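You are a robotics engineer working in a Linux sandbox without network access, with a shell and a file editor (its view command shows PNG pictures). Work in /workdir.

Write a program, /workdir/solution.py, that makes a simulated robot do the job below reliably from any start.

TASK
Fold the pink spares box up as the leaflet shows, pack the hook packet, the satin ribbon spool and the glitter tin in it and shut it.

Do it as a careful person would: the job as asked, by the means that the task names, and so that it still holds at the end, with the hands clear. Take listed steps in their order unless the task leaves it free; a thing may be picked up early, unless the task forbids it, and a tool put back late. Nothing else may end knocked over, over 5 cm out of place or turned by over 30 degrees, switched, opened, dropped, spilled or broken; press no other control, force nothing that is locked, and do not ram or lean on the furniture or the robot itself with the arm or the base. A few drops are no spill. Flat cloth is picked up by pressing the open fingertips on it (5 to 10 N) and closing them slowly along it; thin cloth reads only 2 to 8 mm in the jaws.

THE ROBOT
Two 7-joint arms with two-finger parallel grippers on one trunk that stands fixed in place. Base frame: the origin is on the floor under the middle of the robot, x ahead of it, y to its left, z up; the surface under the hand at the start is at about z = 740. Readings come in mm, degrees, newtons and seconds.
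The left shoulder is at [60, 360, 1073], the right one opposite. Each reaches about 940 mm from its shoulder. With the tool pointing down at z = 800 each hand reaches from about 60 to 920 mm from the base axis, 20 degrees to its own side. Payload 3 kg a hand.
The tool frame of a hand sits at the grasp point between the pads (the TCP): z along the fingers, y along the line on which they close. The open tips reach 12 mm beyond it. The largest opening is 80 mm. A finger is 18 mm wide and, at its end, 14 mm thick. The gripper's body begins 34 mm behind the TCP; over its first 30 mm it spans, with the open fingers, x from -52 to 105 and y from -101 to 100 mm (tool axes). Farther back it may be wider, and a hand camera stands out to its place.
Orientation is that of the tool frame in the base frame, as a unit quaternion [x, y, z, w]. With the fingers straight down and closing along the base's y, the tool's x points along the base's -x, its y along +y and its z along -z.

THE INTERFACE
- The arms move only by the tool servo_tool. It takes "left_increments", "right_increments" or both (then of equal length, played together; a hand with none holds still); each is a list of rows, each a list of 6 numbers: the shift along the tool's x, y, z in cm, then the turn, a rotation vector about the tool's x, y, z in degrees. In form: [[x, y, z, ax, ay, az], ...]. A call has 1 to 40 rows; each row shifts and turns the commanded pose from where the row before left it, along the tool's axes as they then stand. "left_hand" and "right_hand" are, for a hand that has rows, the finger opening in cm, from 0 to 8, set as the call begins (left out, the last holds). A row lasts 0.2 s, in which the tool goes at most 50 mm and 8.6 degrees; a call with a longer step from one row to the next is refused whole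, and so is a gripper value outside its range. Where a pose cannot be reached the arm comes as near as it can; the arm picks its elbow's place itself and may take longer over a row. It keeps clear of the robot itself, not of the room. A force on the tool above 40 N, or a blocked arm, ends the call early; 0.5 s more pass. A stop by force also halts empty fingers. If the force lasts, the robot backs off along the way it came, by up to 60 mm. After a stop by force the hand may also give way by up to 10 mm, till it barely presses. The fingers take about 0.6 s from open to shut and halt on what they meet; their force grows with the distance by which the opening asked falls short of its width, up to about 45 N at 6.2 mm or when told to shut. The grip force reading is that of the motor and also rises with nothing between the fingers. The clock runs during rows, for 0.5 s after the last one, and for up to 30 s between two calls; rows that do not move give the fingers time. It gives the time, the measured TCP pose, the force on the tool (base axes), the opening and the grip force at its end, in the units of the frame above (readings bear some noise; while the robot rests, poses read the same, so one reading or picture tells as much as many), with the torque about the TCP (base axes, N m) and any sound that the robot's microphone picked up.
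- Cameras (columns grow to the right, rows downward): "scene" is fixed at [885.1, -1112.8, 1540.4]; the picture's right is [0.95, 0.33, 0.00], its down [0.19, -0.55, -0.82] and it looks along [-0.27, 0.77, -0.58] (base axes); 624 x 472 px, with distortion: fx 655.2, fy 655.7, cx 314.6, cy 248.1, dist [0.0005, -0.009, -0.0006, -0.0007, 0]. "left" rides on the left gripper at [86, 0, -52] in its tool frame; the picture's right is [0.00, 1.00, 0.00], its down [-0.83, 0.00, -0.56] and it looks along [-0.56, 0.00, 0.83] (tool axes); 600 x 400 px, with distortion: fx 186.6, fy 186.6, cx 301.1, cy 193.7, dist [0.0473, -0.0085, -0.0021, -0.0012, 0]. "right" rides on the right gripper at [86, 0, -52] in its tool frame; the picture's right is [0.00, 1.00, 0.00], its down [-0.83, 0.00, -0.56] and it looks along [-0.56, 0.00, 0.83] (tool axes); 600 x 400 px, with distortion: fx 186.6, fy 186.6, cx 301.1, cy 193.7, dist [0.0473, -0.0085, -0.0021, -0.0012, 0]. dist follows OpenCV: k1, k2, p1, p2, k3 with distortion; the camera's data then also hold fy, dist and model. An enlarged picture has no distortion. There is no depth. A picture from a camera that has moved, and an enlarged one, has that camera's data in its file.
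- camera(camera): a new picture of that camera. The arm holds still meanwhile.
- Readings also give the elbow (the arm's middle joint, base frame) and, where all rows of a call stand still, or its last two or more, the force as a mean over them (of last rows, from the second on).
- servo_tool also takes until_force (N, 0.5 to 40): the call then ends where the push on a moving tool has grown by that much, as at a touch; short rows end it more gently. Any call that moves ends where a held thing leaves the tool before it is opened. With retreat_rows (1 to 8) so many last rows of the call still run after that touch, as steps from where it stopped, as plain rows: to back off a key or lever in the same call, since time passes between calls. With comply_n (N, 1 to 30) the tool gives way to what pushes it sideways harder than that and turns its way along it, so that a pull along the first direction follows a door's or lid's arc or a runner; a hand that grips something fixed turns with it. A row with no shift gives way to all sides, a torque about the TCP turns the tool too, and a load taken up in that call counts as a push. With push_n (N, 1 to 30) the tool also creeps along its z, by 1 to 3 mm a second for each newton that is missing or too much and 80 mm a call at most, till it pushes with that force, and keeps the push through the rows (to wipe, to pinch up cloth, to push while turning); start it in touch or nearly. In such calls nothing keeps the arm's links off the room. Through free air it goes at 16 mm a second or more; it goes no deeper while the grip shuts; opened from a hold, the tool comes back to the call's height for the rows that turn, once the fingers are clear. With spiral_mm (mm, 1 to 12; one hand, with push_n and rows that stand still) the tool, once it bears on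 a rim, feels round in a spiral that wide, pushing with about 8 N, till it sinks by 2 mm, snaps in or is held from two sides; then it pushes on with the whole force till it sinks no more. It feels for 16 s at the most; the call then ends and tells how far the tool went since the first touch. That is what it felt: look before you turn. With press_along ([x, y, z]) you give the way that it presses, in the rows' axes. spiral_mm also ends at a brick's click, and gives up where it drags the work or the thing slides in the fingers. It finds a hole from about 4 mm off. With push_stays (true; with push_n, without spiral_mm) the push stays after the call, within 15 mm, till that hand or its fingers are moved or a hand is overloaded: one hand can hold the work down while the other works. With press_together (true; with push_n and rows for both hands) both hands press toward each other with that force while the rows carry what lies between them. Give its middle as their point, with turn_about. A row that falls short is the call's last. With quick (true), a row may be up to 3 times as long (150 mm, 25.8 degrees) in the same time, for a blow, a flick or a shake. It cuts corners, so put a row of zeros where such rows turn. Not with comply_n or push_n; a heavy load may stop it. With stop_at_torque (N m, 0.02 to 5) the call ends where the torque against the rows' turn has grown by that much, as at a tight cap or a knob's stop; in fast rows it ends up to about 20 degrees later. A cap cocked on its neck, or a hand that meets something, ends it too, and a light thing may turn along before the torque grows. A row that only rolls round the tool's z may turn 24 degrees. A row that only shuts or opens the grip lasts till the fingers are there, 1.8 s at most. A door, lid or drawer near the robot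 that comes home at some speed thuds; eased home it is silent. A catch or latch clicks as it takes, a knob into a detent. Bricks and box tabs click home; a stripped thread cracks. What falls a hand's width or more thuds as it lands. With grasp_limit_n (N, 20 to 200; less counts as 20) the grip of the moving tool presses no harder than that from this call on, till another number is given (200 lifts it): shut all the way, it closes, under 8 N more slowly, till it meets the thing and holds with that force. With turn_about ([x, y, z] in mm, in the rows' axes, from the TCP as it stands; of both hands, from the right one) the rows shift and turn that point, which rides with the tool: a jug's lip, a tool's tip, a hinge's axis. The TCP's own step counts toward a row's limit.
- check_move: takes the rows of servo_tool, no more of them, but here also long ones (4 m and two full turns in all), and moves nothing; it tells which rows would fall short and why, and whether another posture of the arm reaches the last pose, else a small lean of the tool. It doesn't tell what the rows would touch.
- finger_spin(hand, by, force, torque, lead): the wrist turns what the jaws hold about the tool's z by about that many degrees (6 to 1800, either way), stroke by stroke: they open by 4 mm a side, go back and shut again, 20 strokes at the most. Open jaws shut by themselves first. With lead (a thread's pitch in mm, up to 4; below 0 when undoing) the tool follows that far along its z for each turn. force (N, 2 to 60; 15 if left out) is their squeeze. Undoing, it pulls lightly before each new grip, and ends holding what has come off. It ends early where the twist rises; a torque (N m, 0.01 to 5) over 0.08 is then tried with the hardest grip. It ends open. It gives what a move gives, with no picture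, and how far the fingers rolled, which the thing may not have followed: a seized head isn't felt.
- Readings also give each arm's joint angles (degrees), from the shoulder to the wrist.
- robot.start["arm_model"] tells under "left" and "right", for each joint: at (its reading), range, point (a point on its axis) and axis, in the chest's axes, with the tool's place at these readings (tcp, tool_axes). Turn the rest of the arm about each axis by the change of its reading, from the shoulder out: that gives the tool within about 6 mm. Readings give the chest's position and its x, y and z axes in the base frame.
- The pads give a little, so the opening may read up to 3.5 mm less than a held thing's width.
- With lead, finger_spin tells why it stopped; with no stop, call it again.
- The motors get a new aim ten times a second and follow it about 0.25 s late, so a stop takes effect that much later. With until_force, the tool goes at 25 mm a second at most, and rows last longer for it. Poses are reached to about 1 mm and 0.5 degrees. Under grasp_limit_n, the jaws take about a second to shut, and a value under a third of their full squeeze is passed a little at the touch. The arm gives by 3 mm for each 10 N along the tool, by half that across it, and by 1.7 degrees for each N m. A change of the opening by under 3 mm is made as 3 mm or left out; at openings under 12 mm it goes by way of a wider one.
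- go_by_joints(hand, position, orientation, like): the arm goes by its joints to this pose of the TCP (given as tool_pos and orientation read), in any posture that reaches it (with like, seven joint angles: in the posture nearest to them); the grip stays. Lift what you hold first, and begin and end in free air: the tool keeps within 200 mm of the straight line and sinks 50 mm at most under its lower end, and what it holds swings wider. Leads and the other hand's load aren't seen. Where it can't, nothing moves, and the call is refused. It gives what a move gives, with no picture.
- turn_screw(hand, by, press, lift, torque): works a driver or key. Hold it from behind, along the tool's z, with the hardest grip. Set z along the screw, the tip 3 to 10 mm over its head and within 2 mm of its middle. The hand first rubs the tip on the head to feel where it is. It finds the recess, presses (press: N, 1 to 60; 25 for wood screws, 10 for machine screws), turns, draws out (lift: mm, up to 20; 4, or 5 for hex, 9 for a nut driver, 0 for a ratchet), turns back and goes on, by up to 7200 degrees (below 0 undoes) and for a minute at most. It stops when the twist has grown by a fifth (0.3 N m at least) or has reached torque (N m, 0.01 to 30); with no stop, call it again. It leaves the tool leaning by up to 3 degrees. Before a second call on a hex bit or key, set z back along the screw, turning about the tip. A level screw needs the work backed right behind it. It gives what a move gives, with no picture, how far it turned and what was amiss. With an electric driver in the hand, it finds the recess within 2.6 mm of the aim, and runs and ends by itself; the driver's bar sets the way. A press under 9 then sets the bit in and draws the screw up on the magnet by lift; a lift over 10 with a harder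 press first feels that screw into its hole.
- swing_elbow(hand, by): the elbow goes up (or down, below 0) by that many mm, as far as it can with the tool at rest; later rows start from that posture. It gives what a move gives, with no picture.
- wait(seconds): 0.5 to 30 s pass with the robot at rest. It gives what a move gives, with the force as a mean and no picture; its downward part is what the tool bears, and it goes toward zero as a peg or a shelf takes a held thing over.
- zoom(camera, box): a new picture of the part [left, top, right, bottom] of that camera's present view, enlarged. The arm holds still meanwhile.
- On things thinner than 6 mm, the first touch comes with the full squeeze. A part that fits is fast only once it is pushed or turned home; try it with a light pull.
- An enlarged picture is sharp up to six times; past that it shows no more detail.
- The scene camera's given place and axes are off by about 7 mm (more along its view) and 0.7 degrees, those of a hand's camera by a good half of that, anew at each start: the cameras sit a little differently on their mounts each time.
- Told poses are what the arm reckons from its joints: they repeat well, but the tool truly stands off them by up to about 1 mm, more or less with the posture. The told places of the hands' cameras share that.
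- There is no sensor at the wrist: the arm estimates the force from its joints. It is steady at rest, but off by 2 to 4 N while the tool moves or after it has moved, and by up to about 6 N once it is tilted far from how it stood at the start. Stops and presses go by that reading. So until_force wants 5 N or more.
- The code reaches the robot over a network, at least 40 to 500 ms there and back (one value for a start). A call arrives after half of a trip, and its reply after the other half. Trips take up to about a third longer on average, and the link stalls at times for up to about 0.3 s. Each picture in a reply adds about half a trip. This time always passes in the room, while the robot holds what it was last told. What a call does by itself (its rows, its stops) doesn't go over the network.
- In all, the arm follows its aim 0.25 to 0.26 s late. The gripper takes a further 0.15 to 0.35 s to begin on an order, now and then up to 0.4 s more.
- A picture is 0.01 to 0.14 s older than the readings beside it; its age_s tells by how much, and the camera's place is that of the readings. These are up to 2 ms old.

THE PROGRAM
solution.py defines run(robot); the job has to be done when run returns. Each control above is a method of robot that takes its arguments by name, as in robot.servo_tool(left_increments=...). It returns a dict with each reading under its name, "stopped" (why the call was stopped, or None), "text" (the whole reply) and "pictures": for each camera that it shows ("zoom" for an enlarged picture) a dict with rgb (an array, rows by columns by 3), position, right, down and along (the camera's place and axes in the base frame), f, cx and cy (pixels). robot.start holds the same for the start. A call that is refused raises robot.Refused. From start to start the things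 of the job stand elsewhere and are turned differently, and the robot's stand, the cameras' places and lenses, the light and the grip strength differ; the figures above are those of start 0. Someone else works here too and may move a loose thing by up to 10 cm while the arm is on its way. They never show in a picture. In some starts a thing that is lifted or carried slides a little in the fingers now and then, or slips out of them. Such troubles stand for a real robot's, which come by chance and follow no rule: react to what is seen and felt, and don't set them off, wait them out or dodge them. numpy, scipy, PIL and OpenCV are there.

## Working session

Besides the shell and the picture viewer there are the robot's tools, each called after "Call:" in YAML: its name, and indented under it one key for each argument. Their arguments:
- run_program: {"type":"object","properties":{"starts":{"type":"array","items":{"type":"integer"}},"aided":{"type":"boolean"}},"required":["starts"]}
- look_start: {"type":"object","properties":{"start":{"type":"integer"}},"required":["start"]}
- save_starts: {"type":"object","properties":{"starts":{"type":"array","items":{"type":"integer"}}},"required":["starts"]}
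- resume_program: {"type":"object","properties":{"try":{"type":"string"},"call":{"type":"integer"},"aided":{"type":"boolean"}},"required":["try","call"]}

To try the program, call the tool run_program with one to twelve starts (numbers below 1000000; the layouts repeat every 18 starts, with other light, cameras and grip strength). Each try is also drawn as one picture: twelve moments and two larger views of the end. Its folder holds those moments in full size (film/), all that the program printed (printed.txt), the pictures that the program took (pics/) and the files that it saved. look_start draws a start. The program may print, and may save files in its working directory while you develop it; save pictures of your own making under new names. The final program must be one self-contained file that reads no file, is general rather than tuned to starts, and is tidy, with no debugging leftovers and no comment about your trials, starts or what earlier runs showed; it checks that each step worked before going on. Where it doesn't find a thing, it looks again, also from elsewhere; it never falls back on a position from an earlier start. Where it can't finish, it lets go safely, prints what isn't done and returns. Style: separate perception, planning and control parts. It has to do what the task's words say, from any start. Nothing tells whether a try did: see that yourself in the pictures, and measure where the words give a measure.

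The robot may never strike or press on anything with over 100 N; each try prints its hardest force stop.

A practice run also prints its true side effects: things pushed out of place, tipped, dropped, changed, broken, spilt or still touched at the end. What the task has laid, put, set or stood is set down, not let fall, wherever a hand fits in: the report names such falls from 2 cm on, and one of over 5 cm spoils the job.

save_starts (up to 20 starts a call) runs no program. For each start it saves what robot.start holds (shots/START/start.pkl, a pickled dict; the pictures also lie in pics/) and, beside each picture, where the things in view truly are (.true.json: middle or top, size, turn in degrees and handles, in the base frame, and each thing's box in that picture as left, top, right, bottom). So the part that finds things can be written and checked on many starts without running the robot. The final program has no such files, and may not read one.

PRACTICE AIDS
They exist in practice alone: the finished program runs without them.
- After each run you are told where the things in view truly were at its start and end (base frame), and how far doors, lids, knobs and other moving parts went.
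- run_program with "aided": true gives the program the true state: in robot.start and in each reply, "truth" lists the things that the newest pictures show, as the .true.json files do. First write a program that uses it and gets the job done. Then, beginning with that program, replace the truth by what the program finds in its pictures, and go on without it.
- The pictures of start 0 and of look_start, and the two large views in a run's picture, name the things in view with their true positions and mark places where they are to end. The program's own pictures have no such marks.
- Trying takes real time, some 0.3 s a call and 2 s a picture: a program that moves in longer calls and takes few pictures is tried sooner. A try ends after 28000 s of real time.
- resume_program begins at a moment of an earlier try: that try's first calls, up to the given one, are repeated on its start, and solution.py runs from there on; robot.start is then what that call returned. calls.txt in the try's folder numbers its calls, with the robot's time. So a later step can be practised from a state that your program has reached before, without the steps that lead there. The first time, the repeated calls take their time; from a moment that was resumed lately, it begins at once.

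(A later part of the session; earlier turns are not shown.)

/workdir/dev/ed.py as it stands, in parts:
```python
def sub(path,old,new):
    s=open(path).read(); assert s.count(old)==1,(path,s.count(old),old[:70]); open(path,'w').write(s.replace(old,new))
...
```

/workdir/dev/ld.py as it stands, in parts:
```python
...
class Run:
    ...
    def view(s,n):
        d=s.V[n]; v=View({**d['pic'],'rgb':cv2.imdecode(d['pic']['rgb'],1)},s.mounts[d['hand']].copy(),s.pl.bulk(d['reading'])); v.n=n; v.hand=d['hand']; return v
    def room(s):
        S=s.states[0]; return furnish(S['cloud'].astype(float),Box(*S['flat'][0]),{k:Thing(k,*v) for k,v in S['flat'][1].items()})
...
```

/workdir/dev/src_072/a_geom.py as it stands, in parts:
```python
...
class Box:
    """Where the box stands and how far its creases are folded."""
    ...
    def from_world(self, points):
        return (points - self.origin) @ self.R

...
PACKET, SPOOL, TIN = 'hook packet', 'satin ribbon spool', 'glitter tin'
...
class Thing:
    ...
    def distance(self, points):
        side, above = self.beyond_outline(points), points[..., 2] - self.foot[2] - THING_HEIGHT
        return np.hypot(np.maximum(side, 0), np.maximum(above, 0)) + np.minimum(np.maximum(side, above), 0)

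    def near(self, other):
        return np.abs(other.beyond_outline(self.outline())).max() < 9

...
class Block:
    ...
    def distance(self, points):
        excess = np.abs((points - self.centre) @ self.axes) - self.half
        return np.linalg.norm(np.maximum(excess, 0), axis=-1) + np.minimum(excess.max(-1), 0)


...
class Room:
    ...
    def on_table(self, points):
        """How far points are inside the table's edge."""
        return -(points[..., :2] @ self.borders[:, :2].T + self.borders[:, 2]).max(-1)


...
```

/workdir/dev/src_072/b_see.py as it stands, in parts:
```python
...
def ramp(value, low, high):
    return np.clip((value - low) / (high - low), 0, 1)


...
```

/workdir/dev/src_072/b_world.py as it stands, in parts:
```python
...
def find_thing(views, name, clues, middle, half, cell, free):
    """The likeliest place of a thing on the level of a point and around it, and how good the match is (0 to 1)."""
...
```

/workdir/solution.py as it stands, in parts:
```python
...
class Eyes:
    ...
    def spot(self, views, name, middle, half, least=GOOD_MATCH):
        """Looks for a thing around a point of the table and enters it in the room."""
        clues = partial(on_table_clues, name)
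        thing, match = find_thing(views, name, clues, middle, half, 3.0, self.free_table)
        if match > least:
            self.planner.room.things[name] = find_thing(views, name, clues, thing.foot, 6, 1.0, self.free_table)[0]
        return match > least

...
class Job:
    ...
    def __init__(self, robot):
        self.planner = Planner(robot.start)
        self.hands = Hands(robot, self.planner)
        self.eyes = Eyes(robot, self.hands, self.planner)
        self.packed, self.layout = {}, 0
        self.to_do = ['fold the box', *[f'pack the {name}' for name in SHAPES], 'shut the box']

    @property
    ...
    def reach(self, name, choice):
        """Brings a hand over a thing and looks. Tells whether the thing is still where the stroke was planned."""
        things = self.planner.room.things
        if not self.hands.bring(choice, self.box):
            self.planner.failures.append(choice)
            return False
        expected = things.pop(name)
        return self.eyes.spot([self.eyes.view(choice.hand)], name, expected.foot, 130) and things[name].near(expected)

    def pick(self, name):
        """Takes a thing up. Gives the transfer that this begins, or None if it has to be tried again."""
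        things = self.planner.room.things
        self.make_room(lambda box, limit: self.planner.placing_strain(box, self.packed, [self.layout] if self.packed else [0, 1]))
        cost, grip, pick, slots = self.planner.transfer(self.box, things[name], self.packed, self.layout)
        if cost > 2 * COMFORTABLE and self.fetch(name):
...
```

```bash
cd /workdir/dev && export OMP_NUM_THREADS=1 OPENBLAS_NUM_THREADS=1 && sed -n 1,75p ../src/b_see.py && cat > t1.py <<'E'
exec(open('/workdir/dev/ld.py').read())
def bare(view):
    table=(view.clear*(1-view.pink)).astype(np.float32)
    around=cv2.blur(view.light*table,(61,61))/(cv2.blur(table,(61,61))+1e-3)
    return np.clip((around-view.light)/0.12,-0.5,1.2)*ramp(np.abs(view.warm),0.12,0.08)*ramp(view.light,-0.85,-0.65),table
for run in ('072_start84','072_start89','072_start73','072_start75','072_start77'):
    r=Run(run); room=r.room(); out=[]
    for d in [d for d in r.D if d['kind']=='spot'][:12]:
        n=d['views'][0]; v=r.view(n); b=Box(*[t for t in r.tracks if t['views'][0]<n][-1]['est'])
        def free(s): return np.all([room.on_table(s)>-60]+[k.distance(s)>10 for k in room.fixtures if isinstance(k,Block)],0)&(np.abs(b.from_world(s)[...,:2])>(95,75)).any(-1)&(room.fixtures[-1].distance(s+9*Z)>10)
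        t=r.V[n]['things'].get(TIN); th,m=find_thing([v],TIN,bare,d['middle'],130,3.0,free)
        out.append(f"{n}{d['name'][0]} {m:.2f} off {np.linalg.norm(th.foot[:2]-t['centre'][:2]) if t else -1:.0f} t{t and t['tilt']}")
    print(run,*out,sep=' | ')
E
python t1.py
```

```text
# ======================================================================== perception: pictures

def ramp(value, low, high):
    return np.clip((value - low) / (high - low), 0, 1)


def sample(image, pixels):
    """Values of an image at a table of pixel positions; zero outside it."""
    pixels = pixels.astype(np.float32)
    return cv2.remap(image.astype(np.float32), pixels[..., 0], pixels[..., 1], cv2.INTER_LINEAR)


class View:
    """A picture freed of distortion, with the camera that took it and the parts that the robot does not hide."""

    def __init__(self, picture, mount, robot_balls):
        self.mount = mount          # how the camera is off its told place: shift and turn in its own axes, level shift of its arm
        self.told = vec(*picture['position']), np.column_stack([unit(picture[k]) for k in ('right', 'down', 'along')])
        self.K = np.array([[picture['f'], 0, picture['cx']], [0, picture.get('fy', picture['f']), picture['cy']], [0, 0, 1]])
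        self.size = picture['rgb'].shape[1::-1]
        maps = cv2.initUndistortRectifyMap(self.K, np.array(picture.get('dist', np.zeros(5))), None, self.K, self.size, cv2.CV_32FC1)
        self.rgb = cv2.remap(picture['rgb'].astype(np.float32), *maps, cv2.INTER_CUBIC, borderMode=cv2.BORDER_REPLICATE)
        inside = (maps[0] > 1) & (maps[0] < self.size[0] - 2) & (maps[1] > 1) & (maps[1] < self.size[1] - 2)
        self.clear = inside & ~self.hidden_by(*robot_balls)
        self.warm, self.blue, self.light = self.tints()
        self.rosy = self.warm.clip(0) / 0.35 * ramp(self.blue + 0.75 * self.warm, -0.06, -0.01) * ramp(self.warm - 2 * self.blue, -0.2, -0.08)
        self.pink = ramp(self.rosy, 0.15, 0.7)

    def tints(self):
        """Red against green, blue against both, and brightness: logarithms that are zero for the grey of the table."""
        r, g, b = cv2.split(np.log(cv2.GaussianBlur(self.rgb, (0, 0), 0.7).clip(0) + 10))
        tints = np.array([r - g, b - (r + g) / 2, (r + g + b) / 3])
        rays = self.rays(np.mgrid[:self.size[0], :self.size[1]].T.astype(float))
        grey = self.clear & (np.hypot(tints[0], tints[1] + 0.05) < 0.15) & (tints[2] > 4.2) & (rays[..., 2] < -0.55 * np.linalg.norm(rays, axis=-1))
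        return tints - (np.median(tints[:, grey], 1) if grey.sum() > 500 else vec(0, -0.05, 5))[:, None, None]

    def camera(self, mount=None):
        mount = self.mount if mount is None else mount
        position, axes = self.told
        return position + axes @ mount[:3] + vec(*mount[6:], 0), axes @ cv2.Rodrigues(np.radians(mount[3:6]))[0]

    def project(self, points, mount=None):
        position, axes = self.camera(mount)
        local = (points - position) @ axes @ self.K.T
        return local[..., :2] / np.maximum(local[..., 2:], 1e-3)

    def rays(self, pixels):
        return np.concatenate([pixels, np.ones_like(pixels[..., :1])], -1) @ np.linalg.inv(self.K).T @ self.camera()[1].T

    def on_level(self, pixels, z):
        position, rays = self.camera()[0], self.rays(pixels)
        return position + rays * ((z - position[2]) / rays[..., 2])[..., None]

    def level_to_pixels(self, z):
        """The homography from (x, y) at a height to the picture."""
        position, axes = self.camera()
        return self.K @ axes.T @ np.column_stack([X, Y, z * Z - position])

    def hidden_by(self, centres, radii):
        rays = self.rays(np.mgrid[1.5:self.size[0]:4, 1.5:self.size[1]:4].T)
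        rays /= np.linalg.norm(rays, axis=-1, keepdims=True)
        toward = centres - self.camera()[0]
        distance = np.linalg.norm(toward, axis=1)
        apart = distance > radii + 14
        cosine = np.sqrt(1 - (radii[apart] / distance[apart]) ** 2)
        hidden = (rays @ (toward[apart] / distance[apart, None]).T > cosine).any(-1)
        return cv2.resize(cv2.dilate(hidden.astype(np.uint8), np.ones((3, 3))), self.size, interpolation=cv2.INTER_NEAREST) > 0


class Plan:
    """A top view of a square piece of a level."""

    def __init__(self, middle, half, cell):
072_start84 | 574h 0.70 off 28 t0 | 592s 0.93 off 234 t0 | 612s 0.62 off 38 t0 | 621s 0.90 off 233 t0 | 641g 0.71 off 37 t0 | 657g 0.88 off 85 t180 | 665g 0.69 off 39 t180 | 671g 0.67 off 12 t180 | 678g 0.68 off 39 t180 | 684g 0.65 off 14 t180 | 691g 0.67 off 39 t180 | 697g 0.62 off 11 t180
072_start89 | 476h 0.70 off 213 t0 | 492s 0.70 off 177 t0 | 514s 0.82 off 32 t0 | 520s 0.74 off 116 t0 | 522s 0.48 off 340 t0 | 538g 0.56 off 17 t0 | 556g 0.86 off 26 t98 | 562g 0.87 off 15 t98 | 568g 0.89 off 12 t98 | 574g 0.88 off 22 t98 | 579g 0.85 off 22 t98 | 581g 0.92 off 24 t98
072_start73 | 512h 0.59 off 156 t0 | 531h 1.00 off 257 t0 | 537h 0.84 off 103 t0 | 552s 0.83 off 205 t0 | 567s 1.00 off 257 t0 | 573s 0.47 off 293 t0 | 578s 0.52 off 293 t0 | 585s 0.68 off 275 t0 | 590s 0.90 off 275 t0 | 592s 0.71 off 101 t0 | 594s 0.55 off 130 t0 | 609g 0.86 off 99 t0
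072_start75 | 467h 0.63 off 37 t0 | 489s 0.51 off 206 t0 | 507s 0.70 off 26 t0 | 519s 0.50 off 111 t0 | 535g 0.79 off 125 t0
072_start77 | 620h 0.61 off 23 t0 | 638h 1.00 off 272 t0 | 643h 0.80 off 122 t0 | 659s 0.53 off 38 t0 | 678s 1.00 off 272 t0 | 683s 0.72 off 187 t0 | 699g 0.94 off 118 t0
```

```bash
cd /workdir/dev && export OMP_NUM_THREADS=1 OPENBLAS_NUM_THREADS=1 && cat > e1.py <<'E'
from ed import *
sub(e,'''        expected = things.pop(name)
        return self.eyes.spot([self.eyes.view(choice.hand)], name, expected.foot, 130) and things[name].near(expected)
''','''        expected = things.pop(name)
        if not self.eyes.spot([self.eyes.view(choice.hand)], name, expected.foot, 130):
            missed, self.missed = self.missed, expected
            if missed is None or not missed.near(expected):
                return False
            things[name] = expected         # found here again from other places: its colour does not show from this one
        return things[name].near(expected)
''')
sub(e,"self.packed, self.layout = {}, 0\n","self.packed, self.layout = {}, 0\n        self.missed = None      # a thing that was not seen where it was last expected\n")
E
python e1.py; grep -n "def near" -A4 ../src/a_geom.py; cd ..; cp -r src dev/src_073; EXTRA=dev/cut.py ./mk.sh 0; cd dev; timeout 300 python fake.py 14 | tail -3; cd ..; EXTRA=dev/cut.py ./mk.sh 0; tail -12 solution.py
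```

```text
201:    def near(self, other):
202-        return np.abs(other.beyond_outline(self.outline())).max() < 9
203-
204-    def outline(self):
205-        length, width, corner = SHAPES[self.name]
#596 1003s DONE 
#598 1008s end real 61

    except Exception: say('CRASH',traceback.format_exc()[-900:])
    job.withdraw(); say('end real',round(time.time()-spy.t0))

# ---- practice only: cuts the first buckle stroke short
_follow=Hands.follow; CUT={}
def follow(H,hand,box,legs):
    if not CUT and len(legs)==8 and np.linalg.norm(legs[3].options.get('push',0))>27:
        CUT['k']=k=int(abs(box.origin[0])*10)%4
        if k:
            _follow(H,hand,box,legs[:5] if k==1 else legs[:6] if k==2 else legs[:6]+[Leg(legs[6].keys[:4])]); H.robot.say('  CUT',k); return False
    return _follow(H,hand,box,legs)
Hands.follow=follow
```

Call:
run_program:
  starts: [68,104,92,96,97,100,103,106,95,102]
  aided: true

```text
start 68: the program ran to its end; ended at 1323 s after 606 calls; force stops 1, the hardest at 40 N; side effects: none; picture: runs/073_start68/film.png
truly, at the start (base frame, mm): pink spares box middle [461.0, -176.0, 741.0], turned -146.0 degrees; hook packet middle [780.0, -233.0, 749.0], turned 151.0 degrees; pink spares box inside top [462.0, -177.0, 743.0], turned -146.0 degrees; satin ribbon spool middle [636.0, -33.0, 749.0], turned 144.0 degrees; glitter tin middle [749.0, -149.0, 749.0], turned -91.0 degrees; pink spares box lid middle [562.0, -324.0, 741.0], turned to -0.0 degrees (shut 90.0, open 0.0); pink spares box lid flap middle [608.0, -393.0, 741.0], turned to 0.0 degrees (shut 90.0, open 0.0); pink spares box right lid wing middle [480.0, -384.0, 741.0], turned to 0.0 degrees (shut 90.0, open 0.0); pink spares box left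 lid wing middle [647.0, -270.0, 741.0], turned to 0.0 degrees (shut 90.0, open 0.0); pink spares box back wall middle [513.0, -252.0, 741.0], turned to -0.0 degrees (shut 90.0, open 0.0); orange reel cap middle [665.0, -474.0, 749.0], turned 45.0 degrees; teal bobbin middle [707.0, -431.0, 746.0], turned 45.0 degrees; pink spares box right back ear middle [420.0, -315.0, 741.0], turned to 0.0 degrees (shut 90.0, open 0.0); pink spares box left back ear middle [605.0, -189.0, 741.0], turned to 0.0 degrees (shut 90.0, open 0.0); pink spares box left front ear middle [502.0, -37.0, 741.0], turned to -0.0 degrees (shut 90.0, open 0.0); reel holder middle [757.0, -361.0, 783.0], turned -45.0 degrees
truly, at the end (base frame, mm): pink spares box middle [476.0, -122.0, 741.0], turned -147.0 degrees; hook packet middle [443.0, -145.0, 752.0], turned 33.0 degrees; pink spares box inside top [477.0, -123.0, 743.0], turned -147.0 degrees; satin ribbon spool middle [510.0, -136.0, 752.0], turned -89.0 degrees; glitter tin middle [676.0, -119.0, 749.0], turned -92.0 degrees; pink spares box lid flap middle [585.0, -292.0, 869.0], turned to 58.1 degrees (shut 90.0, open 0.0); pink spares box right lid wing middle [486.0, -289.0, 827.0], turned to 91.9 degrees (shut 90.0, open 0.0); pink spares box lid middle [560.0, -253.0, 811.0], turned to -0.0 degrees (shut 90.0, open 0.0); pink spares box right back ear middle [462.0, -209.0, 767.0], turned to 85.0 degrees (shut 90.0, open 0.0); pink spares box left lid wing middle [624.0, -201.0, 827.0], turned to 90.7 degrees (shut 90.0, open 0.0); pink spares box right side middle [403.0, -169.0, 767.0], turned to 89.2 degrees (shut 90.0, open 0.0); pink spares box back wall middle [523.0, -195.0, 757.0], turned to 37.9 degrees (shut 90.0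, open 0.0); pink spares box left back ear middle [560.0, -146.0, 767.0], turned to 85.0 degrees (shut 90.0, open 0.0); pink spares box wall top middle [441.0, -69.0, 793.0], turned to 86.4 degrees (shut 90.0, open 0.0); pink spares box inner wall middle [443.0, -72.0, 768.0], turned to 92.8 degrees (shut 90.0, open 0.0); pink spares box front wall middle [440.0, -66.0, 767.0], turned to 89.4 degrees (shut 90.0, open 0.0)
truly, parts that move: pink spares box lid turns from 90 (shut) to 0 (open) degrees: -0 at the start, -0.2 to 8.4 on the way, -0 at the end; pink spares box lid flap turns from 90 (shut) to 0 (open) degrees: 0 at the start, 0 to 102.1 on the way, 58.1 at the end; pink spares box right lid wing turns from 90 (shut) to 0 (open) degrees: 0 at the start, 0 to 156.7 on the way, 91.9 at the end; pink spares box left lid wing turns from 90 (shut) to 0 (open) degrees: 0 at the start, 0 to 154.9 on the way, 90.7 at the end; pink spares box back wall turns from 90 (shut) to 0 (open) degrees: -0 at the start, -4.5 to 55.5 on the way, 37.9 at the end; pink spares box right back ear turns from 90 (shut) to 0 (open) degrees: 0 at the start, -62.1 to 143 on the way, 85 at the end; pink spares box left back ear turns from 90 (shut) to 0 (open) degrees: 0 at the start, -56.7 to 145.7 on the way, 85 at the end; pink spares box left front ear turns from 90 (shut) to 0 (open) degrees: -0 at the start, -55.5 to 143.3 on the way, 89.6 at the end

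start 104: the program ran to its end; ended at 1445 s after 635 calls; force stops 3, the hardest at 40 N; side effects: none; picture: runs/073_start104/film.png
truly, at the start (base frame, mm): pink spares box middle [461.0, -176.0, 741.0], turned -146.0 degrees; hook packet middle [780.0, -233.0, 749.0], turned 151.0 degrees; pink spares box inside top [462.0, -177.0, 743.0], turned -146.0 degrees; satin ribbon spool middle [636.0, -33.0, 749.0], turned 144.0 degrees; glitter tin middle [749.0, -149.0, 749.0], turned -91.0 degrees; pink spares box left front ear middle [502.0, -37.0, 741.0], turned to -0.0 degrees (shut 90.0, open 0.0); pink spares box right lid wing middle [480.0, -384.0, 741.0], turned to 0.0 degrees (shut 90.0, open 0.0); pink spares box lid middle [562.0, -324.0, 741.0], turned to -0.0 degrees (shut 90.0, open 0.0); pink spares box lid flap middle [608.0, -393.0, 741.0], turned to 0.0 degrees (shut 90.0, open 0.0); pink spares box back wall middle [513.0, -252.0, 741.0], turned to -0.0 degrees (shut 90.0, open 0.0); pink spares box right back ear middle [420.0, -315.0, 741.0], turned to 0.0 degrees (shut 90.0, open 0.0); pink spares box inner wall middle [377.0, -52.0, 741.0], turned to -0.0 degrees (shut 90.0, open 0.0); pink spares box left side middle [554.0, -113.0, 741.0], turned to -0.0 degrees (shut 90.0, open 0.0); box leaflet middle [816.0, 8.0, 873.0], turned -47.0 degrees; pink spares box wall top middle [393.0, -76.0, 741.0], turned to -0.0 degrees (shut 90.0, open 0.0); orange reel cap middle [665.0, -474.0, 749.0], turned 45.0 degrees
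truly, at the end (base frame, mm): pink spares box middle [499.0, -103.0, 741.0], turned -150.0 degrees; pink spares box right lid wing middle [431.0, -148.0, 773.0], turned to 90.4 degrees (shut 90.0, open 0.0); pink spares box right side middle [425.0, -146.0, 767.0], turned to 89.3 degrees (shut 90.0, open 0.0); pink spares box lid middle [503.0, -109.0, 792.0], turned to 93.0 degrees (shut 90.0, open 0.0); pink spares box back wall middle [534.0, -161.0, 767.0], turned to 87.6 degrees (shut 90.0, open 0.0); pink spares box wall top middle [467.0, -48.0, 793.0], turned to 85.1 degrees (shut 90.0, open 0.0); pink spares box inner wall middle [469.0, -51.0, 768.0], turned to 94.1 degrees (shut 90.0, open 0.0); pink spares box front wall middle [466.0, -45.0, 767.0], turned to 89.5 degrees (shut 90.0, open 0.0); pink spares box left lid wing middle [572.0, -65.0, 773.0], turned to 90.2 degrees (shut 90.0, open 0.0); pink spares box left side middle [574.0, -59.0, 767.0], turned to 89.3 degrees (shut 90.0, open 0.0); orange reel cap middle [665.0, -474.0, 749.0], turned 45.0 degrees
truly, parts that move: pink spares box left front ear turns from 90 (shut) to 0 (open) degrees: -0 at the start, -57.2 to 144.1 on the way, 89.6 at the end; pink spares box right lid wing turns from 90 (shut) to 0 (open) degrees: 0 at the start, 0 to 156 on the way, 90.4 at the end; pink spares box lid turns from 90 (shut) to 0 (open) degrees: -0 at the start, -1 to 93 on the way, 93 at the end; pink spares box lid flap turns from 90 (shut) to 0 (open) degrees: 0 at the start, 0 to 107.8 on the way, 86.7 at the end; pink spares box back wall turns from 90 (shut) to 0 (open) degrees: -0 at the start, -6.5 to 88.2 on the way, 87.6 at the end; pink spares box right back ear turns from 90 (shut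) to 0 (open) degrees: 0 at the start, -57.1 to 142 on the way, 89.4 at the end; pink spares box inner wall turns from 90 (shut) to 0 (open) degrees: -0 at the start, -0 to 136.2 on the way, 94.1 at the end; pink spares box left side turns from 90 (shut) to 0 (open) degrees: -0 at the start, -0 to 156.3 on the way, 89.3 at the end

start 92: the program ran to its end; ended at 1176 s after 598 calls; force stops 0; side effects: none; picture: runs/073_start92/film.png
truly, at the start (base frame, mm): pink spares box middle [530.0, -121.0, 741.0], turned -152.0 degrees; hook packet middle [796.0, -201.0, 749.0], turned -86.0 degrees; pink spares box inside top [531.0, -122.0, 743.0], turned -152.0 degrees; satin ribbon spool middle [617.0, 54.0, 749.0], turned -31.0 degrees; glitter tin middle [904.0, -161.0, 749.0], turned -31.0 degrees; box leaflet middle [795.0, 101.0, 873.0], turned -45.0 degrees; pink spares box left front ear middle [587.0, 13.0, 741.0], turned to -0.0 degrees (shut 90.0, open 0.0); pink spares box right back ear middle [474.0, -254.0, 741.0], turned to 0.0 degrees (shut 90.0, open 0.0); pink spares box right lid wing middle [525.0, -329.0, 741.0], turned to 0.0 degrees (shut 90.0, open 0.0); pink spares box inner wall middle [461.0, 12.0, 741.0], turned to -0.0 degrees (shut 90.0, open 0.0); pink spares box lid middle [613.0, -279.0, 741.0], turned to -0.0 degrees (shut 90.0, open 0.0); pink spares box back wall middle [573.0, -202.0, 741.0], turned to -0.0 degrees (shut 90.0, open 0.0); pink spares box right side middle [431.0, -172.0, 741.0], turned to -0.0 degrees (shut 90.0, open 0.0); pink spares box wall top middle [474.0, -13.0, 741.0], turned to -0.0 degrees (shut 90.0, open 0.0); pink spares box front wall middle [488.0, -39.0, 741.0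], turned to -0.0 degrees (shut 90.0, open 0.0); pink spares box lid flap middle [651.0, -353.0, 741.0], turned to 0.0 degrees (shut 90.0, open 0.0)
truly, at the end (base frame, mm): pink spares box middle [538.0, -68.0, 741.0], turned -156.0 degrees; pink spares box right lid wing middle [465.0, -106.0, 772.0], turned to 89.4 degrees (shut 90.0, open 0.0); pink spares box right side middle [459.0, -103.0, 767.0], turned to 89.5 degrees (shut 90.0, open 0.0); pink spares box back wall middle [566.0, -129.0, 767.0], turned to 87.6 degrees (shut 90.0, open 0.0); pink spares box lid middle [541.0, -74.0, 791.0], turned to 93.7 degrees (shut 90.0, open 0.0); pink spares box wall top middle [512.0, -10.0, 793.0], turned to 86.0 degrees (shut 90.0, open 0.0); pink spares box inner wall middle [513.0, -13.0, 768.0], turned to 93.2 degrees (shut 90.0, open 0.0); pink spares box front wall middle [510.0, -7.0, 767.0], turned to 89.4 degrees (shut 90.0, open 0.0); orange reel cap middle [700.0, -439.0, 749.0], turned 45.0 degrees; pink spares box left lid wing middle [614.0, -38.0, 772.0], turned to 90.1 degrees (shut 90.0, open 0.0)
truly, parts that move: pink spares box left front ear turns from 90 (shut) to 0 (open) degrees: -0 at the start, -52.1 to 146.5 on the way, 89.6 at the end; pink spares box right back ear turns from 90 (shut) to 0 (open) degrees: 0 at the start, -56.9 to 146.7 on the way, 89.5 at the end; pink spares box right lid wing turns from 90 (shut) to 0 (open) degrees: 0 at the start, 0 to 155 on the way, 89.4 at the end; pink spares box inner wall turns from 90 (shut) to 0 (open) degrees: -0 at the start, -0 to 137.5 on the way, 93.2 at the end; pink spares box lid turns from 90 (shut) to 0 (open) degrees: -0 at the start, -0.6 to 93.7 on the way, 93.7 at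 the end; pink spares box back wall turns from 90 (shut) to 0 (open) degrees: -0 at the start, -4.6 to 87.6 on the way, 87.6 at the end; pink spares box right side turns from 90 (shut) to 0 (open) degrees: -0 at the start, -0.1 to 156.7 on the way, 89.5 at the end; pink spares box wall top turns from 90 (shut) to 0 (open) degrees: -0 at the start, -0 to 91.1 on the way, 86 at the end

start 96: the program ran to its end; ended at 937 s after 492 calls; force stops 0; side effects: none; picture: runs/073_start96/film.png
truly, at the start (base frame, mm): pink spares box middle [585.0, -195.0, 741.0], turned 70.0 degrees; hook packet middle [818.0, -153.0, 749.0], turned -144.0 degrees; pink spares box inside top [584.0, -195.0, 743.0], turned 70.0 degrees; satin ribbon spool middle [575.0, 57.0, 749.0], turned -163.0 degrees; glitter tin middle [711.0, -16.0, 749.0], turned 64.0 degrees; box leaflet middle [810.0, 83.0, 873.0], turned -45.0 degrees; pink spares box left side middle [546.0, -301.0, 741.0], turned to -0.0 degrees (shut 90.0, open 0.0); pink spares box left back ear middle [460.0, -269.0, 741.0], turned to 0.0 degrees (shut 90.0, open 0.0); pink spares box left front ear middle [633.0, -333.0, 741.0], turned to -0.0 degrees (shut 90.0, open 0.0); pink spares box left lid wing middle [379.0, -227.0, 741.0], turned to 0.0 degrees (shut 90.0, open 0.0); pink spares box back wall middle [499.0, -163.0, 741.0], turned to -0.0 degrees (shut 90.0, open 0.0); pink spares box front wall middle [672.0, -227.0, 741.0], turned to -0.0 degrees (shut 90.0, open 0.0); orange reel cap middle [700.0, -438.0, 749.0], turned 45.0 degrees; pink spares box lid middle [417.0, -133.0, 741.0], turned to -0.0 degrees (shut 90.0, open 0.0); pink spares box wall top middle [699.0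, -238.0, 741.0], turned to -0.0 degrees (shut 90.0, open 0.0); teal bobbin middle [742.0, -396.0, 746.0], turned 45.0 degrees
truly, at the end (base frame, mm): pink spares box middle [537.0, -122.0, 741.0], turned 72.0 degrees; hook packet middle [818.0, -153.0, 749.0], turned -144.0 degrees; pink spares box inside top [535.0, -122.0, 743.0], turned 72.0 degrees; satin ribbon spool middle [575.0, 57.0, 749.0], turned -163.0 degrees; glitter tin middle [711.0, -16.0, 749.0], turned 64.0 degrees; pink spares box left back ear middle [422.0, -193.0, 766.0], turned to -32.6 degrees (shut 90.0, open 0.0); pink spares box left side middle [509.0, -205.0, 767.0], turned to 87.6 degrees (shut 90.0, open 0.0); pink spares box left front ear middle [581.0, -198.0, 768.0], turned to 83.8 degrees (shut 90.0, open 0.0); pink spares box left lid wing middle [332.0, -161.0, 742.0], turned to 0.4 degrees (shut 90.0, open 0.0); pink spares box back wall middle [449.0, -93.0, 742.0], turned to 0.0 degrees (shut 90.0, open 0.0); pink spares box front wall middle [624.0, -151.0, 742.0], turned to 0.8 degrees (shut 90.0, open 0.0); pink spares box inner wall middle [672.0, -167.0, 759.0], turned to 40.6 degrees (shut 90.0, open 0.0); pink spares box right front ear middle [618.0, -87.0, 769.0], turned to 83.7 degrees (shut 90.0, open 0.0); pink spares box lid middle [366.0, -66.0, 742.0], turned to -0.0 degrees (shut 90.0, open 0.0); pink spares box wall top middle [652.0, -160.0, 742.0], turned to 0.7 degrees (shut 90.0, open 0.0); pink spares box right side middle [564.0, -39.0, 767.0], turned to 86.9 degrees (shut 90.0, open 0.0)
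truly, parts that move: pink spares box left side turns from 90 (shut) to 0 (open) degrees: -0 at the start, -0 to 156.7 on the way, 87.6 at the end; pink spares box left back ear turns from 90 (shut) to 0 (open) degrees: 0 at the start, -64.7 to 0.1 on the way, -32.6 at the end; pink spares box left front ear turns from 90 (shut) to 0 (open) degrees: -0 at the start, -56 to 146.5 on the way, 83.8 at the end; pink spares box left lid wing turns from 90 (shut) to 0 (open) degrees: 0 at the start, 0 to 0.4 on the way, 0.4 at the end; pink spares box back wall turns from 90 (shut) to 0 (open) degrees: -0 at the start, -0.4 to 0.7 on the way, 0 at the end; pink spares box front wall turns from 90 (shut) to 0 (open) degrees: -0 at the start, -0.2 to 3.9 on the way, 0.8 at the end; pink spares box lid turns from 90 (shut) to 0 (open) degrees: -0 at the start, -0.1 to 0.4 on the way, -0 at the end; pink spares box wall top turns from 90 (shut) to 0 (open) degrees: -0 at the start, -0 to 14.6 on the way, 0.7 at the end
unfinished could not fold the inner wall over

start 97: the program ran to its end; ended at 1032 s after 471 calls; force stops 2, the hardest at 40 N; side effects: none; picture: runs/073_start97/film.png
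truly, at the start (base frame, mm): pink spares box middle [673.0, -58.0, 741.0], turned 69.0 degrees; hook packet middle [886.0, -188.0, 749.0], turned -133.0 degrees; pink spares box inside top [671.0, -57.0, 743.0], turned 69.0 degrees; satin ribbon spool middle [686.0, 176.0, 749.0], turned 22.0 degrees; glitter tin middle [856.0, 55.0, 749.0], turned -77.0 degrees; pink spares box left back ear middle [547.0, -129.0, 741.0], turned to 0.0 degrees (shut 90.0, open 0.0); pink spares box left lid wing middle [467.0, -87.0, 741.0], turned to 0.0 degrees (shut 90.0, open 0.0); pink spares box right lid wing middle [539.0, 102.0, 741.0], turned to 0.0 degrees (shut 90.0, open 0.0); pink spares box left side middle [633.0, -163.0, 741.0], turned to -0.0 degrees (shut 90.0, open 0.0); pink spares box lid flap middle [429.0, 36.0, 741.0], turned to 0.0 degrees (shut 90.0, open 0.0); pink spares box right back ear middle [628.0, 79.0, 741.0], turned to 0.0 degrees (shut 90.0, open 0.0); pink spares box lid middle [506.0, 7.0, 741.0], turned to 0.0 degrees (shut 90.0, open 0.0); pink spares box back wall middle [587.0, -25.0, 741.0], turned to -0.0 degrees (shut 90.0, open 0.0); pink spares box left front ear middle [719.0, -196.0, 741.0], turned to -0.0 degrees (shut 90.0, open 0.0); pink spares box right side middle [713.0, 47.0, 741.0], turned to -0.0 degrees (shut 90.0, open 0.0); pink spares box front wall middle [759.0, -91.0, 741.0], turned to -0.0 degrees (shut 90.0, open 0.0)
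truly, at the end (base frame, mm): pink spares box middle [602.0, 21.0, 742.0], turned 61.0 degrees; hook packet middle [886.0, -188.0, 749.0], turned -133.0 degrees; pink spares box inside top [601.0, 22.0, 743.0], turned 61.0 degrees; satin ribbon spool middle [686.0, 176.0, 749.0], turned 22.0 degrees; glitter tin middle [856.0, 55.0, 749.0], turned -77.0 degrees; pink spares box right lid wing middle [492.0, 198.0, 741.0], turned to 0.5 degrees (shut 90.0, open 0.0); pink spares box right back ear middle [574.0, 152.0, 767.0], turned to -28.2 degrees (shut 90.0, open 0.0); pink spares box lid flap middle [374.0, 148.0, 740.0], turned to 0.1 degrees (shut 90.0, open 0.0); pink spares box lid middle [446.0, 108.0, 741.0], turned to -1.1 degrees (shut 90.0, open 0.0); pink spares box left side middle [560.0, -55.0, 768.0], turned to 88.1 degrees (shut 90.0, open 0.0); pink spares box left back ear middle [476.0, -26.0, 767.0], turned to -32.6 degrees (shut 90.0, open 0.0); pink spares box back wall middle [522.0, 66.0, 742.0], turned to 0.3 degrees (shut 90.0, open 0.0); pink spares box right side middle [645.0, 97.0, 767.0], turned to 88.5 degrees (shut 90.0, open 0.0); pink spares box left front ear middle [631.0, -62.0, 768.0], turned to 85.3 degrees (shut 90.0, open 0.0); pink spares box left lid wing middle [394.0, 21.0, 742.0], turned to 0.4 degrees (shut 90.0, open 0.0)
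truly, parts that move: pink spares box left back ear turns from 90 (shut) to 0 (open) degrees: 0 at the start, -63.7 to 0.1 on the way, -32.6 at the end; pink spares box left lid wing turns from 90 (shut) to 0 (open) degrees: 0 at the start, 0 to 0.4 on the way, 0.4 at the end; pink spares box right lid wing turns from 90 (shut) to 0 (open) degrees: 0 at the start, 0 to 0.5 on the way, 0.5 at the end; pink spares box left side turns from 90 (shut) to 0 (open) degrees: -0 at the start, -0 to 156.4 on the way, 88.1 at the end; pink spares box lid flap turns from 90 (shut) to 0 (open) degrees: 0 at the start, 0 to 0.2 on the way, 0.1 at the end; pink spares box right back ear turns from 90 (shut) to 0 (open) degrees: 0 at the start, -54.7 to 0.1 on the way, -28.2 at the end; pink spares box lid turns from 90 (shut) to 0 (open) degrees: 0 at the start, -2.5 to 1.7 on the way, -1.1 at the end; pink spares box back wall turns from 90 (shut) to 0 (open) degrees: -0 at the start, -2.3 to 1.7 on the way, 0.3 at the end
unfinished could not fold the inner wall over

start 100: the program ran to its end; ended at 1383 s after 708 calls; force stops 2, the hardest at 40 N; side effects: none; picture: runs/073_start100/film.png
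truly, at the start (base frame, mm): pink spares box middle [592.0, -163.0, 741.0], turned 76.0 degrees; hook packet middle [810.0, -267.0, 749.0], turned 3.0 degrees; pink spares box inside top [591.0, -163.0, 743.0], turned 76.0 degrees; satin ribbon spool middle [715.0, -19.0, 749.0], turned 48.0 degrees; glitter tin middle [767.0, -81.0, 749.0], turned -78.0 degrees; pink spares box left back ear middle [476.0, -249.0, 741.0], turned to 0.0 degrees (shut 90.0, open 0.0); pink spares box left lid wing middle [391.0, -216.0, 741.0], turned to 0.0 degrees (shut 90.0, open 0.0); pink spares box left side middle [565.0, -272.0, 741.0], turned to -0.0 degrees (shut 90.0, open 0.0); pink spares box back wall middle [503.0, -140.0, 741.0], turned to -0.0 degrees (shut 90.0, open 0.0); pink spares box lid middle [419.0, -119.0, 741.0], turned to -0.0 degrees (shut 90.0, open 0.0); pink spares box left front ear middle [655.0, -294.0, 741.0], turned to -0.0 degrees (shut 90.0, open 0.0); pink spares box lid flap middle [339.0, -99.0, 741.0], turned to 0.0 degrees (shut 90.0, open 0.0); pink spares box front wall middle [682.0, -186.0, 741.0], turned to -0.0 degrees (shut 90.0, open 0.0); pink spares box right lid wing middle [441.0, -20.0, 741.0], turned to 0.0 degrees (shut 90.0, open 0.0); pink spares box right back ear middle [531.0, -32.0, 741.0], turned to 0.0 degrees (shut 90.0, open 0.0); pink spares box wall top middle [710.0, -193.0, 741.0], turned to -0.0 degrees (shut 90.0, open 0.0)
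truly, at the end (base frame, mm): pink spares box middle [614.0, -144.0, 741.0], turned 74.0 degrees; pink spares box inside top [613.0, -143.0, 743.0], turned 74.0 degrees; pink spares box left lid wing middle [588.0, -222.0, 774.0], turned to 89.9 degrees (shut 90.0, open 0.0); pink spares box left side middle [591.0, -227.0, 767.0], turned to 89.2 degrees (shut 90.0, open 0.0); pink spares box lid middle [607.0, -142.0, 793.0], turned to 92.1 degrees (shut 90.0, open 0.0); pink spares box back wall middle [549.0, -126.0, 767.0], turned to 87.5 degrees (shut 90.0, open 0.0); pink spares box wall top middle [676.0, -161.0, 793.0], turned to 85.0 degrees (shut 90.0, open 0.0); pink spares box lid flap middle [668.0, -159.0, 772.0], turned to 87.5 degrees (shut 90.0, open 0.0); pink spares box right back ear middle [569.0, -71.0, 767.0], turned to 89.4 degrees (shut 90.0, open 0.0); pink spares box inner wall middle [672.0, -160.0, 768.0], turned to 94.2 degrees (shut 90.0, open 0.0); pink spares box front wall middle [679.0, -162.0, 767.0], turned to 89.5 degrees (shut 90.0, open 0.0); pink spares box right lid wing middle [633.0, -64.0, 774.0], turned to 89.6 degrees (shut 90.0, open 0.0); pink spares box right side middle [638.0, -60.0, 767.0], turned to 89.2 degrees (shut 90.0, open 0.0)
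truly, parts that move: pink spares box left back ear turns from 90 (shut) to 0 (open) degrees: 0 at the start, -63.5 to 145.6 on the way, 89.5 at the end; pink spares box left lid wing turns from 90 (shut) to 0 (open) degrees: 0 at the start, 0 to 155.6 on the way, 89.9 at the end; pink spares box left side turns from 90 (shut) to 0 (open) degrees: -0 at the start, -0 to 156.3 on the way, 89.2 at the end; pink spares box back wall turns from 90 (shut) to 0 (open) degrees: -0 at the start, -4.2 to 87.5 on the way, 87.5 at the end; pink spares box lid turns from 90 (shut) to 0 (open) degrees: -0 at the start, -0.1 to 92.1 on the way, 92.1 at the end; pink spares box left front ear turns from 90 (shut) to 0 (open) degrees: -0 at the start, -55.3 to 146 on the way, 89.6 at the end; pink spares box lid flap turns from 90 (shut) to 0 (open) degrees: 0 at the start, 0 to 103 on the way, 87.5 at the end; pink spares box front wall turns from 90 (shut) to 0 (open) degrees: -0 at the start, -0.1 to 90.6 on the way, 89.5 at the end

start 103: the program ran to its end; ended at 922 s after 456 calls; force stops 1, the hardest at 40 N; side effects: none; picture: runs/073_start103/film.png
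truly, at the start (base frame, mm): pink spares box middle [622.0, -192.0, 741.0], turned 51.0 degrees; hook packet middle [785.0, -80.0, 749.0], turned -70.0 degrees; pink spares box inside top [621.0, -191.0, 743.0], turned 51.0 degrees; satin ribbon spool middle [731.0, 1.0, 749.0], turned -166.0 degrees; glitter tin middle [866.0, -118.0, 749.0], turned 18.0 degrees; pink spares box right lid wing middle [546.0, 2.0, 741.0], turned to 0.0 degrees (shut 90.0, open 0.0); pink spares box right back ear middle [622.0, -47.0, 741.0], turned to 0.0 degrees (shut 90.0, open 0.0); box leaflet middle [865.0, 102.0, 873.0], turned -45.0 degrees; pink spares box left side middle [551.0, -279.0, 741.0], turned to -0.0 degrees (shut 90.0, open 0.0); pink spares box left front ear middle [622.0, -337.0, 741.0], turned to -0.0 degrees (shut 90.0, open 0.0); pink spares box lid flap middle [420.0, -26.0, 741.0], turned to 0.0 degrees (shut 90.0, open 0.0); pink spares box lid middle [484.0, -78.0, 741.0], turned to -0.0 degrees (shut 90.0, open 0.0); pink spares box right side middle [693.0, -105.0, 741.0], turned to -0.0 degrees (shut 90.0, open 0.0); pink spares box left back ear middle [480.0, -220.0, 741.0], turned to 0.0 degrees (shut 90.0, open 0.0); pink spares box back wall middle [551.0, -133.0, 741.0], turned to -0.0 degrees (shut 90.0, open 0.0); pink spares box front wall middle [693.0, -251.0, 741.0], turned to -0.0 degrees (shut 90.0, open 0.0)
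truly, at the end (base frame, mm): pink spares box middle [647.0, -152.0, 741.0], turned 41.0 degrees; hook packet middle [785.0, -80.0, 749.0], turned -70.0 degrees; pink spares box inside top [646.0, -151.0, 743.0], turned 41.0 degrees; satin ribbon spool middle [731.0, 1.0, 749.0], turned -166.0 degrees; glitter tin middle [866.0, -118.0, 749.0], turned 18.0 degrees; pink spares box left back ear middle [513.0, -153.0, 767.0], turned to -28.5 degrees (shut 90.0, open 0.0); pink spares box left side middle [581.0, -210.0, 767.0], turned to 88.3 degrees (shut 90.0, open 0.0); pink spares box left front ear middle [647.0, -240.0, 768.0], turned to 85.1 degrees (shut 90.0, open 0.0); pink spares box left lid wing middle [450.0, -83.0, 742.0], turned to 0.3 degrees (shut 90.0, open 0.0); pink spares box lid flap middle [473.0, 44.0, 742.0], turned to 0.2 degrees (shut 90.0, open 0.0); pink spares box back wall middle [586.0, -83.0, 741.0], turned to 0.0 degrees (shut 90.0, open 0.0); pink spares box front wall middle [708.0, -222.0, 743.0], turned to 2.7 degrees (shut 90.0, open 0.0)
truly, parts that move: pink spares box right lid wing turns from 90 (shut) to 0 (open) degrees: 0 at the start, 0 to 0.4 on the way, 0.4 at the end; pink spares box right back ear turns from 90 (shut) to 0 (open) degrees: 0 at the start, -56.1 to 0 on the way, -28.9 at the end; pink spares box left side turns from 90 (shut) to 0 (open) degrees: -0 at the start, -0 to 155.9 on the way, 88.3 at the end; pink spares box left front ear turns from 90 (shut) to 0 (open) degrees: -0 at the start, -57.1 to 146.7 on the way, 85.1 at the end; pink spares box lid flap turns from 90 (shut) to 0 (open) degrees: 0 at the start, 0 to 0.2 on the way, 0.2 at the end; pink spares box lid turns from 90 (shut)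 to 0 (open) degrees: -0 at the start, -0.1 to 0.2 on the way, -0 at the end; pink spares box right side turns from 90 (shut) to 0 (open) degrees: -0 at the start, -0 to 156.1 on the way, 88.3 at the end; pink spares box left back ear turns from 90 (shut) to 0 (open) degrees: 0 at the start, -55.4 to 0.1 on the way, -28.5 at the end
unfinished could not fold the inner wall over

start 106: the program ran to its end; ended at 860 s after 423 calls; force stops 3, the hardest at 40 N; side effects: none; picture: runs/073_start106/film.png
truly, at the start (base frame, mm): pink spares box middle [641.0, -159.0, 741.0], turned 38.0 degrees; hook packet middle [920.0, -186.0, 749.0], turned -121.0 degrees; pink spares box inside top [640.0, -158.0, 743.0], turned 38.0 degrees; satin ribbon spool middle [776.0, -9.0, 749.0], turned -44.0 degrees; glitter tin middle [826.0, -74.0, 749.0], turned 60.0 degrees; pink spares box right lid wing middle [607.0, 46.0, 741.0], turned to 0.0 degrees (shut 90.0, open 0.0); box leaflet middle [901.0, 66.0, 873.0], turned -45.0 degrees; pink spares box right back ear middle [671.0, -18.0, 741.0], turned to 0.0 degrees (shut 90.0, open 0.0); pink spares box left side middle [553.0, -229.0, 741.0], turned to -0.0 degrees (shut 90.0, open 0.0); pink spares box left front ear middle [610.0, -302.0, 741.0], turned to -0.0 degrees (shut 90.0, open 0.0); pink spares box left back ear middle [496.0, -157.0, 741.0], turned to 0.0 degrees (shut 90.0, open 0.0); pink spares box lid middle [529.0, -19.0, 741.0], turned to -0.0 degrees (shut 90.0, open 0.0); pink spares box right side middle [729.0, -90.0, 741.0], turned to -0.0 degrees (shut 90.0, open 0.0); pink spares box lid flap middle [478.0, 46.0, 741.0], turned to -0.0 degrees (shut 90.0,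 open 0.0); pink spares box back wall middle [583.0, -87.0, 741.0], turned to -0.0 degrees (shut 90.0, open 0.0); pink spares box front wall middle [698.0, -232.0, 741.0], turned to -0.0 degrees (shut 90.0, open 0.0)
truly, at the end (base frame, mm): pink spares box middle [574.0, -58.0, 742.0], turned 66.0 degrees; hook packet middle [920.0, -186.0, 749.0], turned -121.0 degrees; pink spares box inside top [572.0, -58.0, 743.0], turned 66.0 degrees; satin ribbon spool middle [776.0, -9.0, 749.0], turned -44.0 degrees; glitter tin middle [826.0, -74.0, 749.0], turned 60.0 degrees; pink spares box left back ear middle [452.0, -115.0, 766.0], turned to -29.2 degrees (shut 90.0, open 0.0); pink spares box left side middle [538.0, -139.0, 767.0], turned to 86.8 degrees (shut 90.0, open 0.0); pink spares box left front ear middle [610.0, -139.0, 769.0], turned to 83.9 degrees (shut 90.0, open 0.0); pink spares box right lid wing middle [448.0, 108.0, 742.0], turned to 0.3 degrees (shut 90.0, open 0.0); pink spares box right back ear middle [533.0, 70.0, 766.0], turned to -26.9 degrees (shut 90.0, open 0.0); pink spares box left lid wing middle [366.0, -76.0, 742.0], turned to 0.4 degrees (shut 90.0, open 0.0); pink spares box lid flap middle [334.0, 48.0, 742.0], turned to 0.2 degrees (shut 90.0, open 0.0); pink spares box inner wall middle [703.0, -116.0, 775.0], turned to 16.2 degrees (shut 90.0, open 0.0)
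truly, parts that move: pink spares box right lid wing turns from 90 (shut) to 0 (open) degrees: 0 at the start, 0 to 0.3 on the way, 0.3 at the end; pink spares box right back ear turns from 90 (shut) to 0 (open) degrees: 0 at the start, -54.3 to 0 on the way, -26.9 at the end; pink spares box left side turns from 90 (shut) to 0 (open) degrees: -0 at the start, -0.1 to 156.3 on the way, 86.8 at the end; pink spares box left front ear turns from 90 (shut) to 0 (open) degrees: -0 at the start, -56.7 to 146.8 on the way, 83.9 at the end; pink spares box left back ear turns from 90 (shut) to 0 (open) degrees: 0 at the start, -58.3 to 0.1 on the way, -29.2 at the end; pink spares box lid turns from 90 (shut) to 0 (open) degrees: -0 at the start, -0.2 to 0.9 on the way, -0 at the end; pink spares box right side turns from 90 (shut) to 0 (open) degrees: -0 at the start, -0 to 155.9 on the way, 87.7 at the end; pink spares box lid flap turns from 90 (shut) to 0 (open) degrees: -0 at the start, -0 to 0.3 on the way, 0.2 at the end
unfinished could not fold the inner wall over

start 95: the program ran to its end; ended at 1268 s after 623 calls; force stops 2, the hardest at 40 N; side effects: none; picture: runs/073_start95/film.png
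truly, at the start (base frame, mm): pink spares box middle [528.0, 191.0, 741.0], turned 78.0 degrees; hook packet middle [822.0, 362.0, 749.0], turned 4.0 degrees; pink spares box inside top [526.0, 191.0, 743.0], turned 78.0 degrees; satin ribbon spool middle [581.0, 377.0, 749.0], turned 13.0 degrees; glitter tin middle [690.0, 329.0, 749.0], turned -58.0 degrees; pink spares box right lid wing middle [372.0, 328.0, 741.0], turned to 0.0 degrees (shut 90.0, open 0.0); pink spares box right back ear middle [463.0, 320.0, 741.0], turned to 0.0 degrees (shut 90.0, open 0.0); pink spares box lid middle [353.0, 229.0, 741.0], turned to -0.0 degrees (shut 90.0, open 0.0); pink spares box lid flap middle [273.0, 247.0, 741.0], turned to -0.0 degrees (shut 90.0, open 0.0); pink spares box left side middle [504.0, 81.0, 741.0], turned to -0.0 degrees (shut 90.0, open 0.0); pink spares box back wall middle [438.0, 210.0, 741.0], turned to -0.0 degrees (shut 90.0, open 0.0); pink spares box left back ear middle [414.0, 101.0, 741.0], turned to 0.0 degrees (shut 90.0, open 0.0); box leaflet middle [590.0, 534.0, 873.0], turned 0.0 degrees; pink spares box left front ear middle [594.0, 61.0, 741.0], turned to -0.0 degrees (shut 90.0, open 0.0); pink spares box right side middle [552.0, 300.0, 741.0], turned to -0.0 degrees (shut 90.0, open 0.0); pink spares box left lid wing middle [328.0, 131.0, 741.0], turned to 0.0 degrees (shut 90.0, open 0.0)
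truly, at the end (base frame, mm): pink spares box inside top [609.0, 146.0, 743.0], turned 56.0 degrees; pink spares box back wall middle [555.0, 183.0, 767.0], turned to 87.5 degrees (shut 90.0, open 0.0); pink spares box lid middle [605.0, 149.0, 792.0], turned to 92.8 degrees (shut 90.0, open 0.0); pink spares box left back ear middle [526.0, 132.0, 767.0], turned to 89.4 degrees (shut 90.0, open 0.0); box leaflet middle [590.0, 534.0, 873.0], turned 0.0 degrees; pink spares box right side middle [659.0, 218.0, 767.0], turned to 89.3 degrees (shut 90.0, open 0.0); pink spares box left lid wing middle [562.0, 80.0, 773.0], turned to 89.9 degrees (shut 90.0, open 0.0); pink spares box left side middle [563.0, 73.0, 767.0], turned to 89.3 degrees (shut 90.0, open 0.0); pink spares box wall top middle [664.0, 110.0, 793.0], turned to 87.4 degrees (shut 90.0, open 0.0); pink spares box lid flap middle [657.0, 115.0, 771.0], turned to 86.9 degrees (shut 90.0, open 0.0); pink spares box inner wall middle [660.0, 112.0, 768.0], turned to 91.8 degrees (shut 90.0, open 0.0); pink spares box front wall middle [666.0, 108.0, 767.0], turned to 89.4 degrees (shut 90.0, open 0.0); pink spares box left front ear middle [632.0, 62.0, 767.0], turned to 89.6 degrees (shut 90.0, open 0.0)
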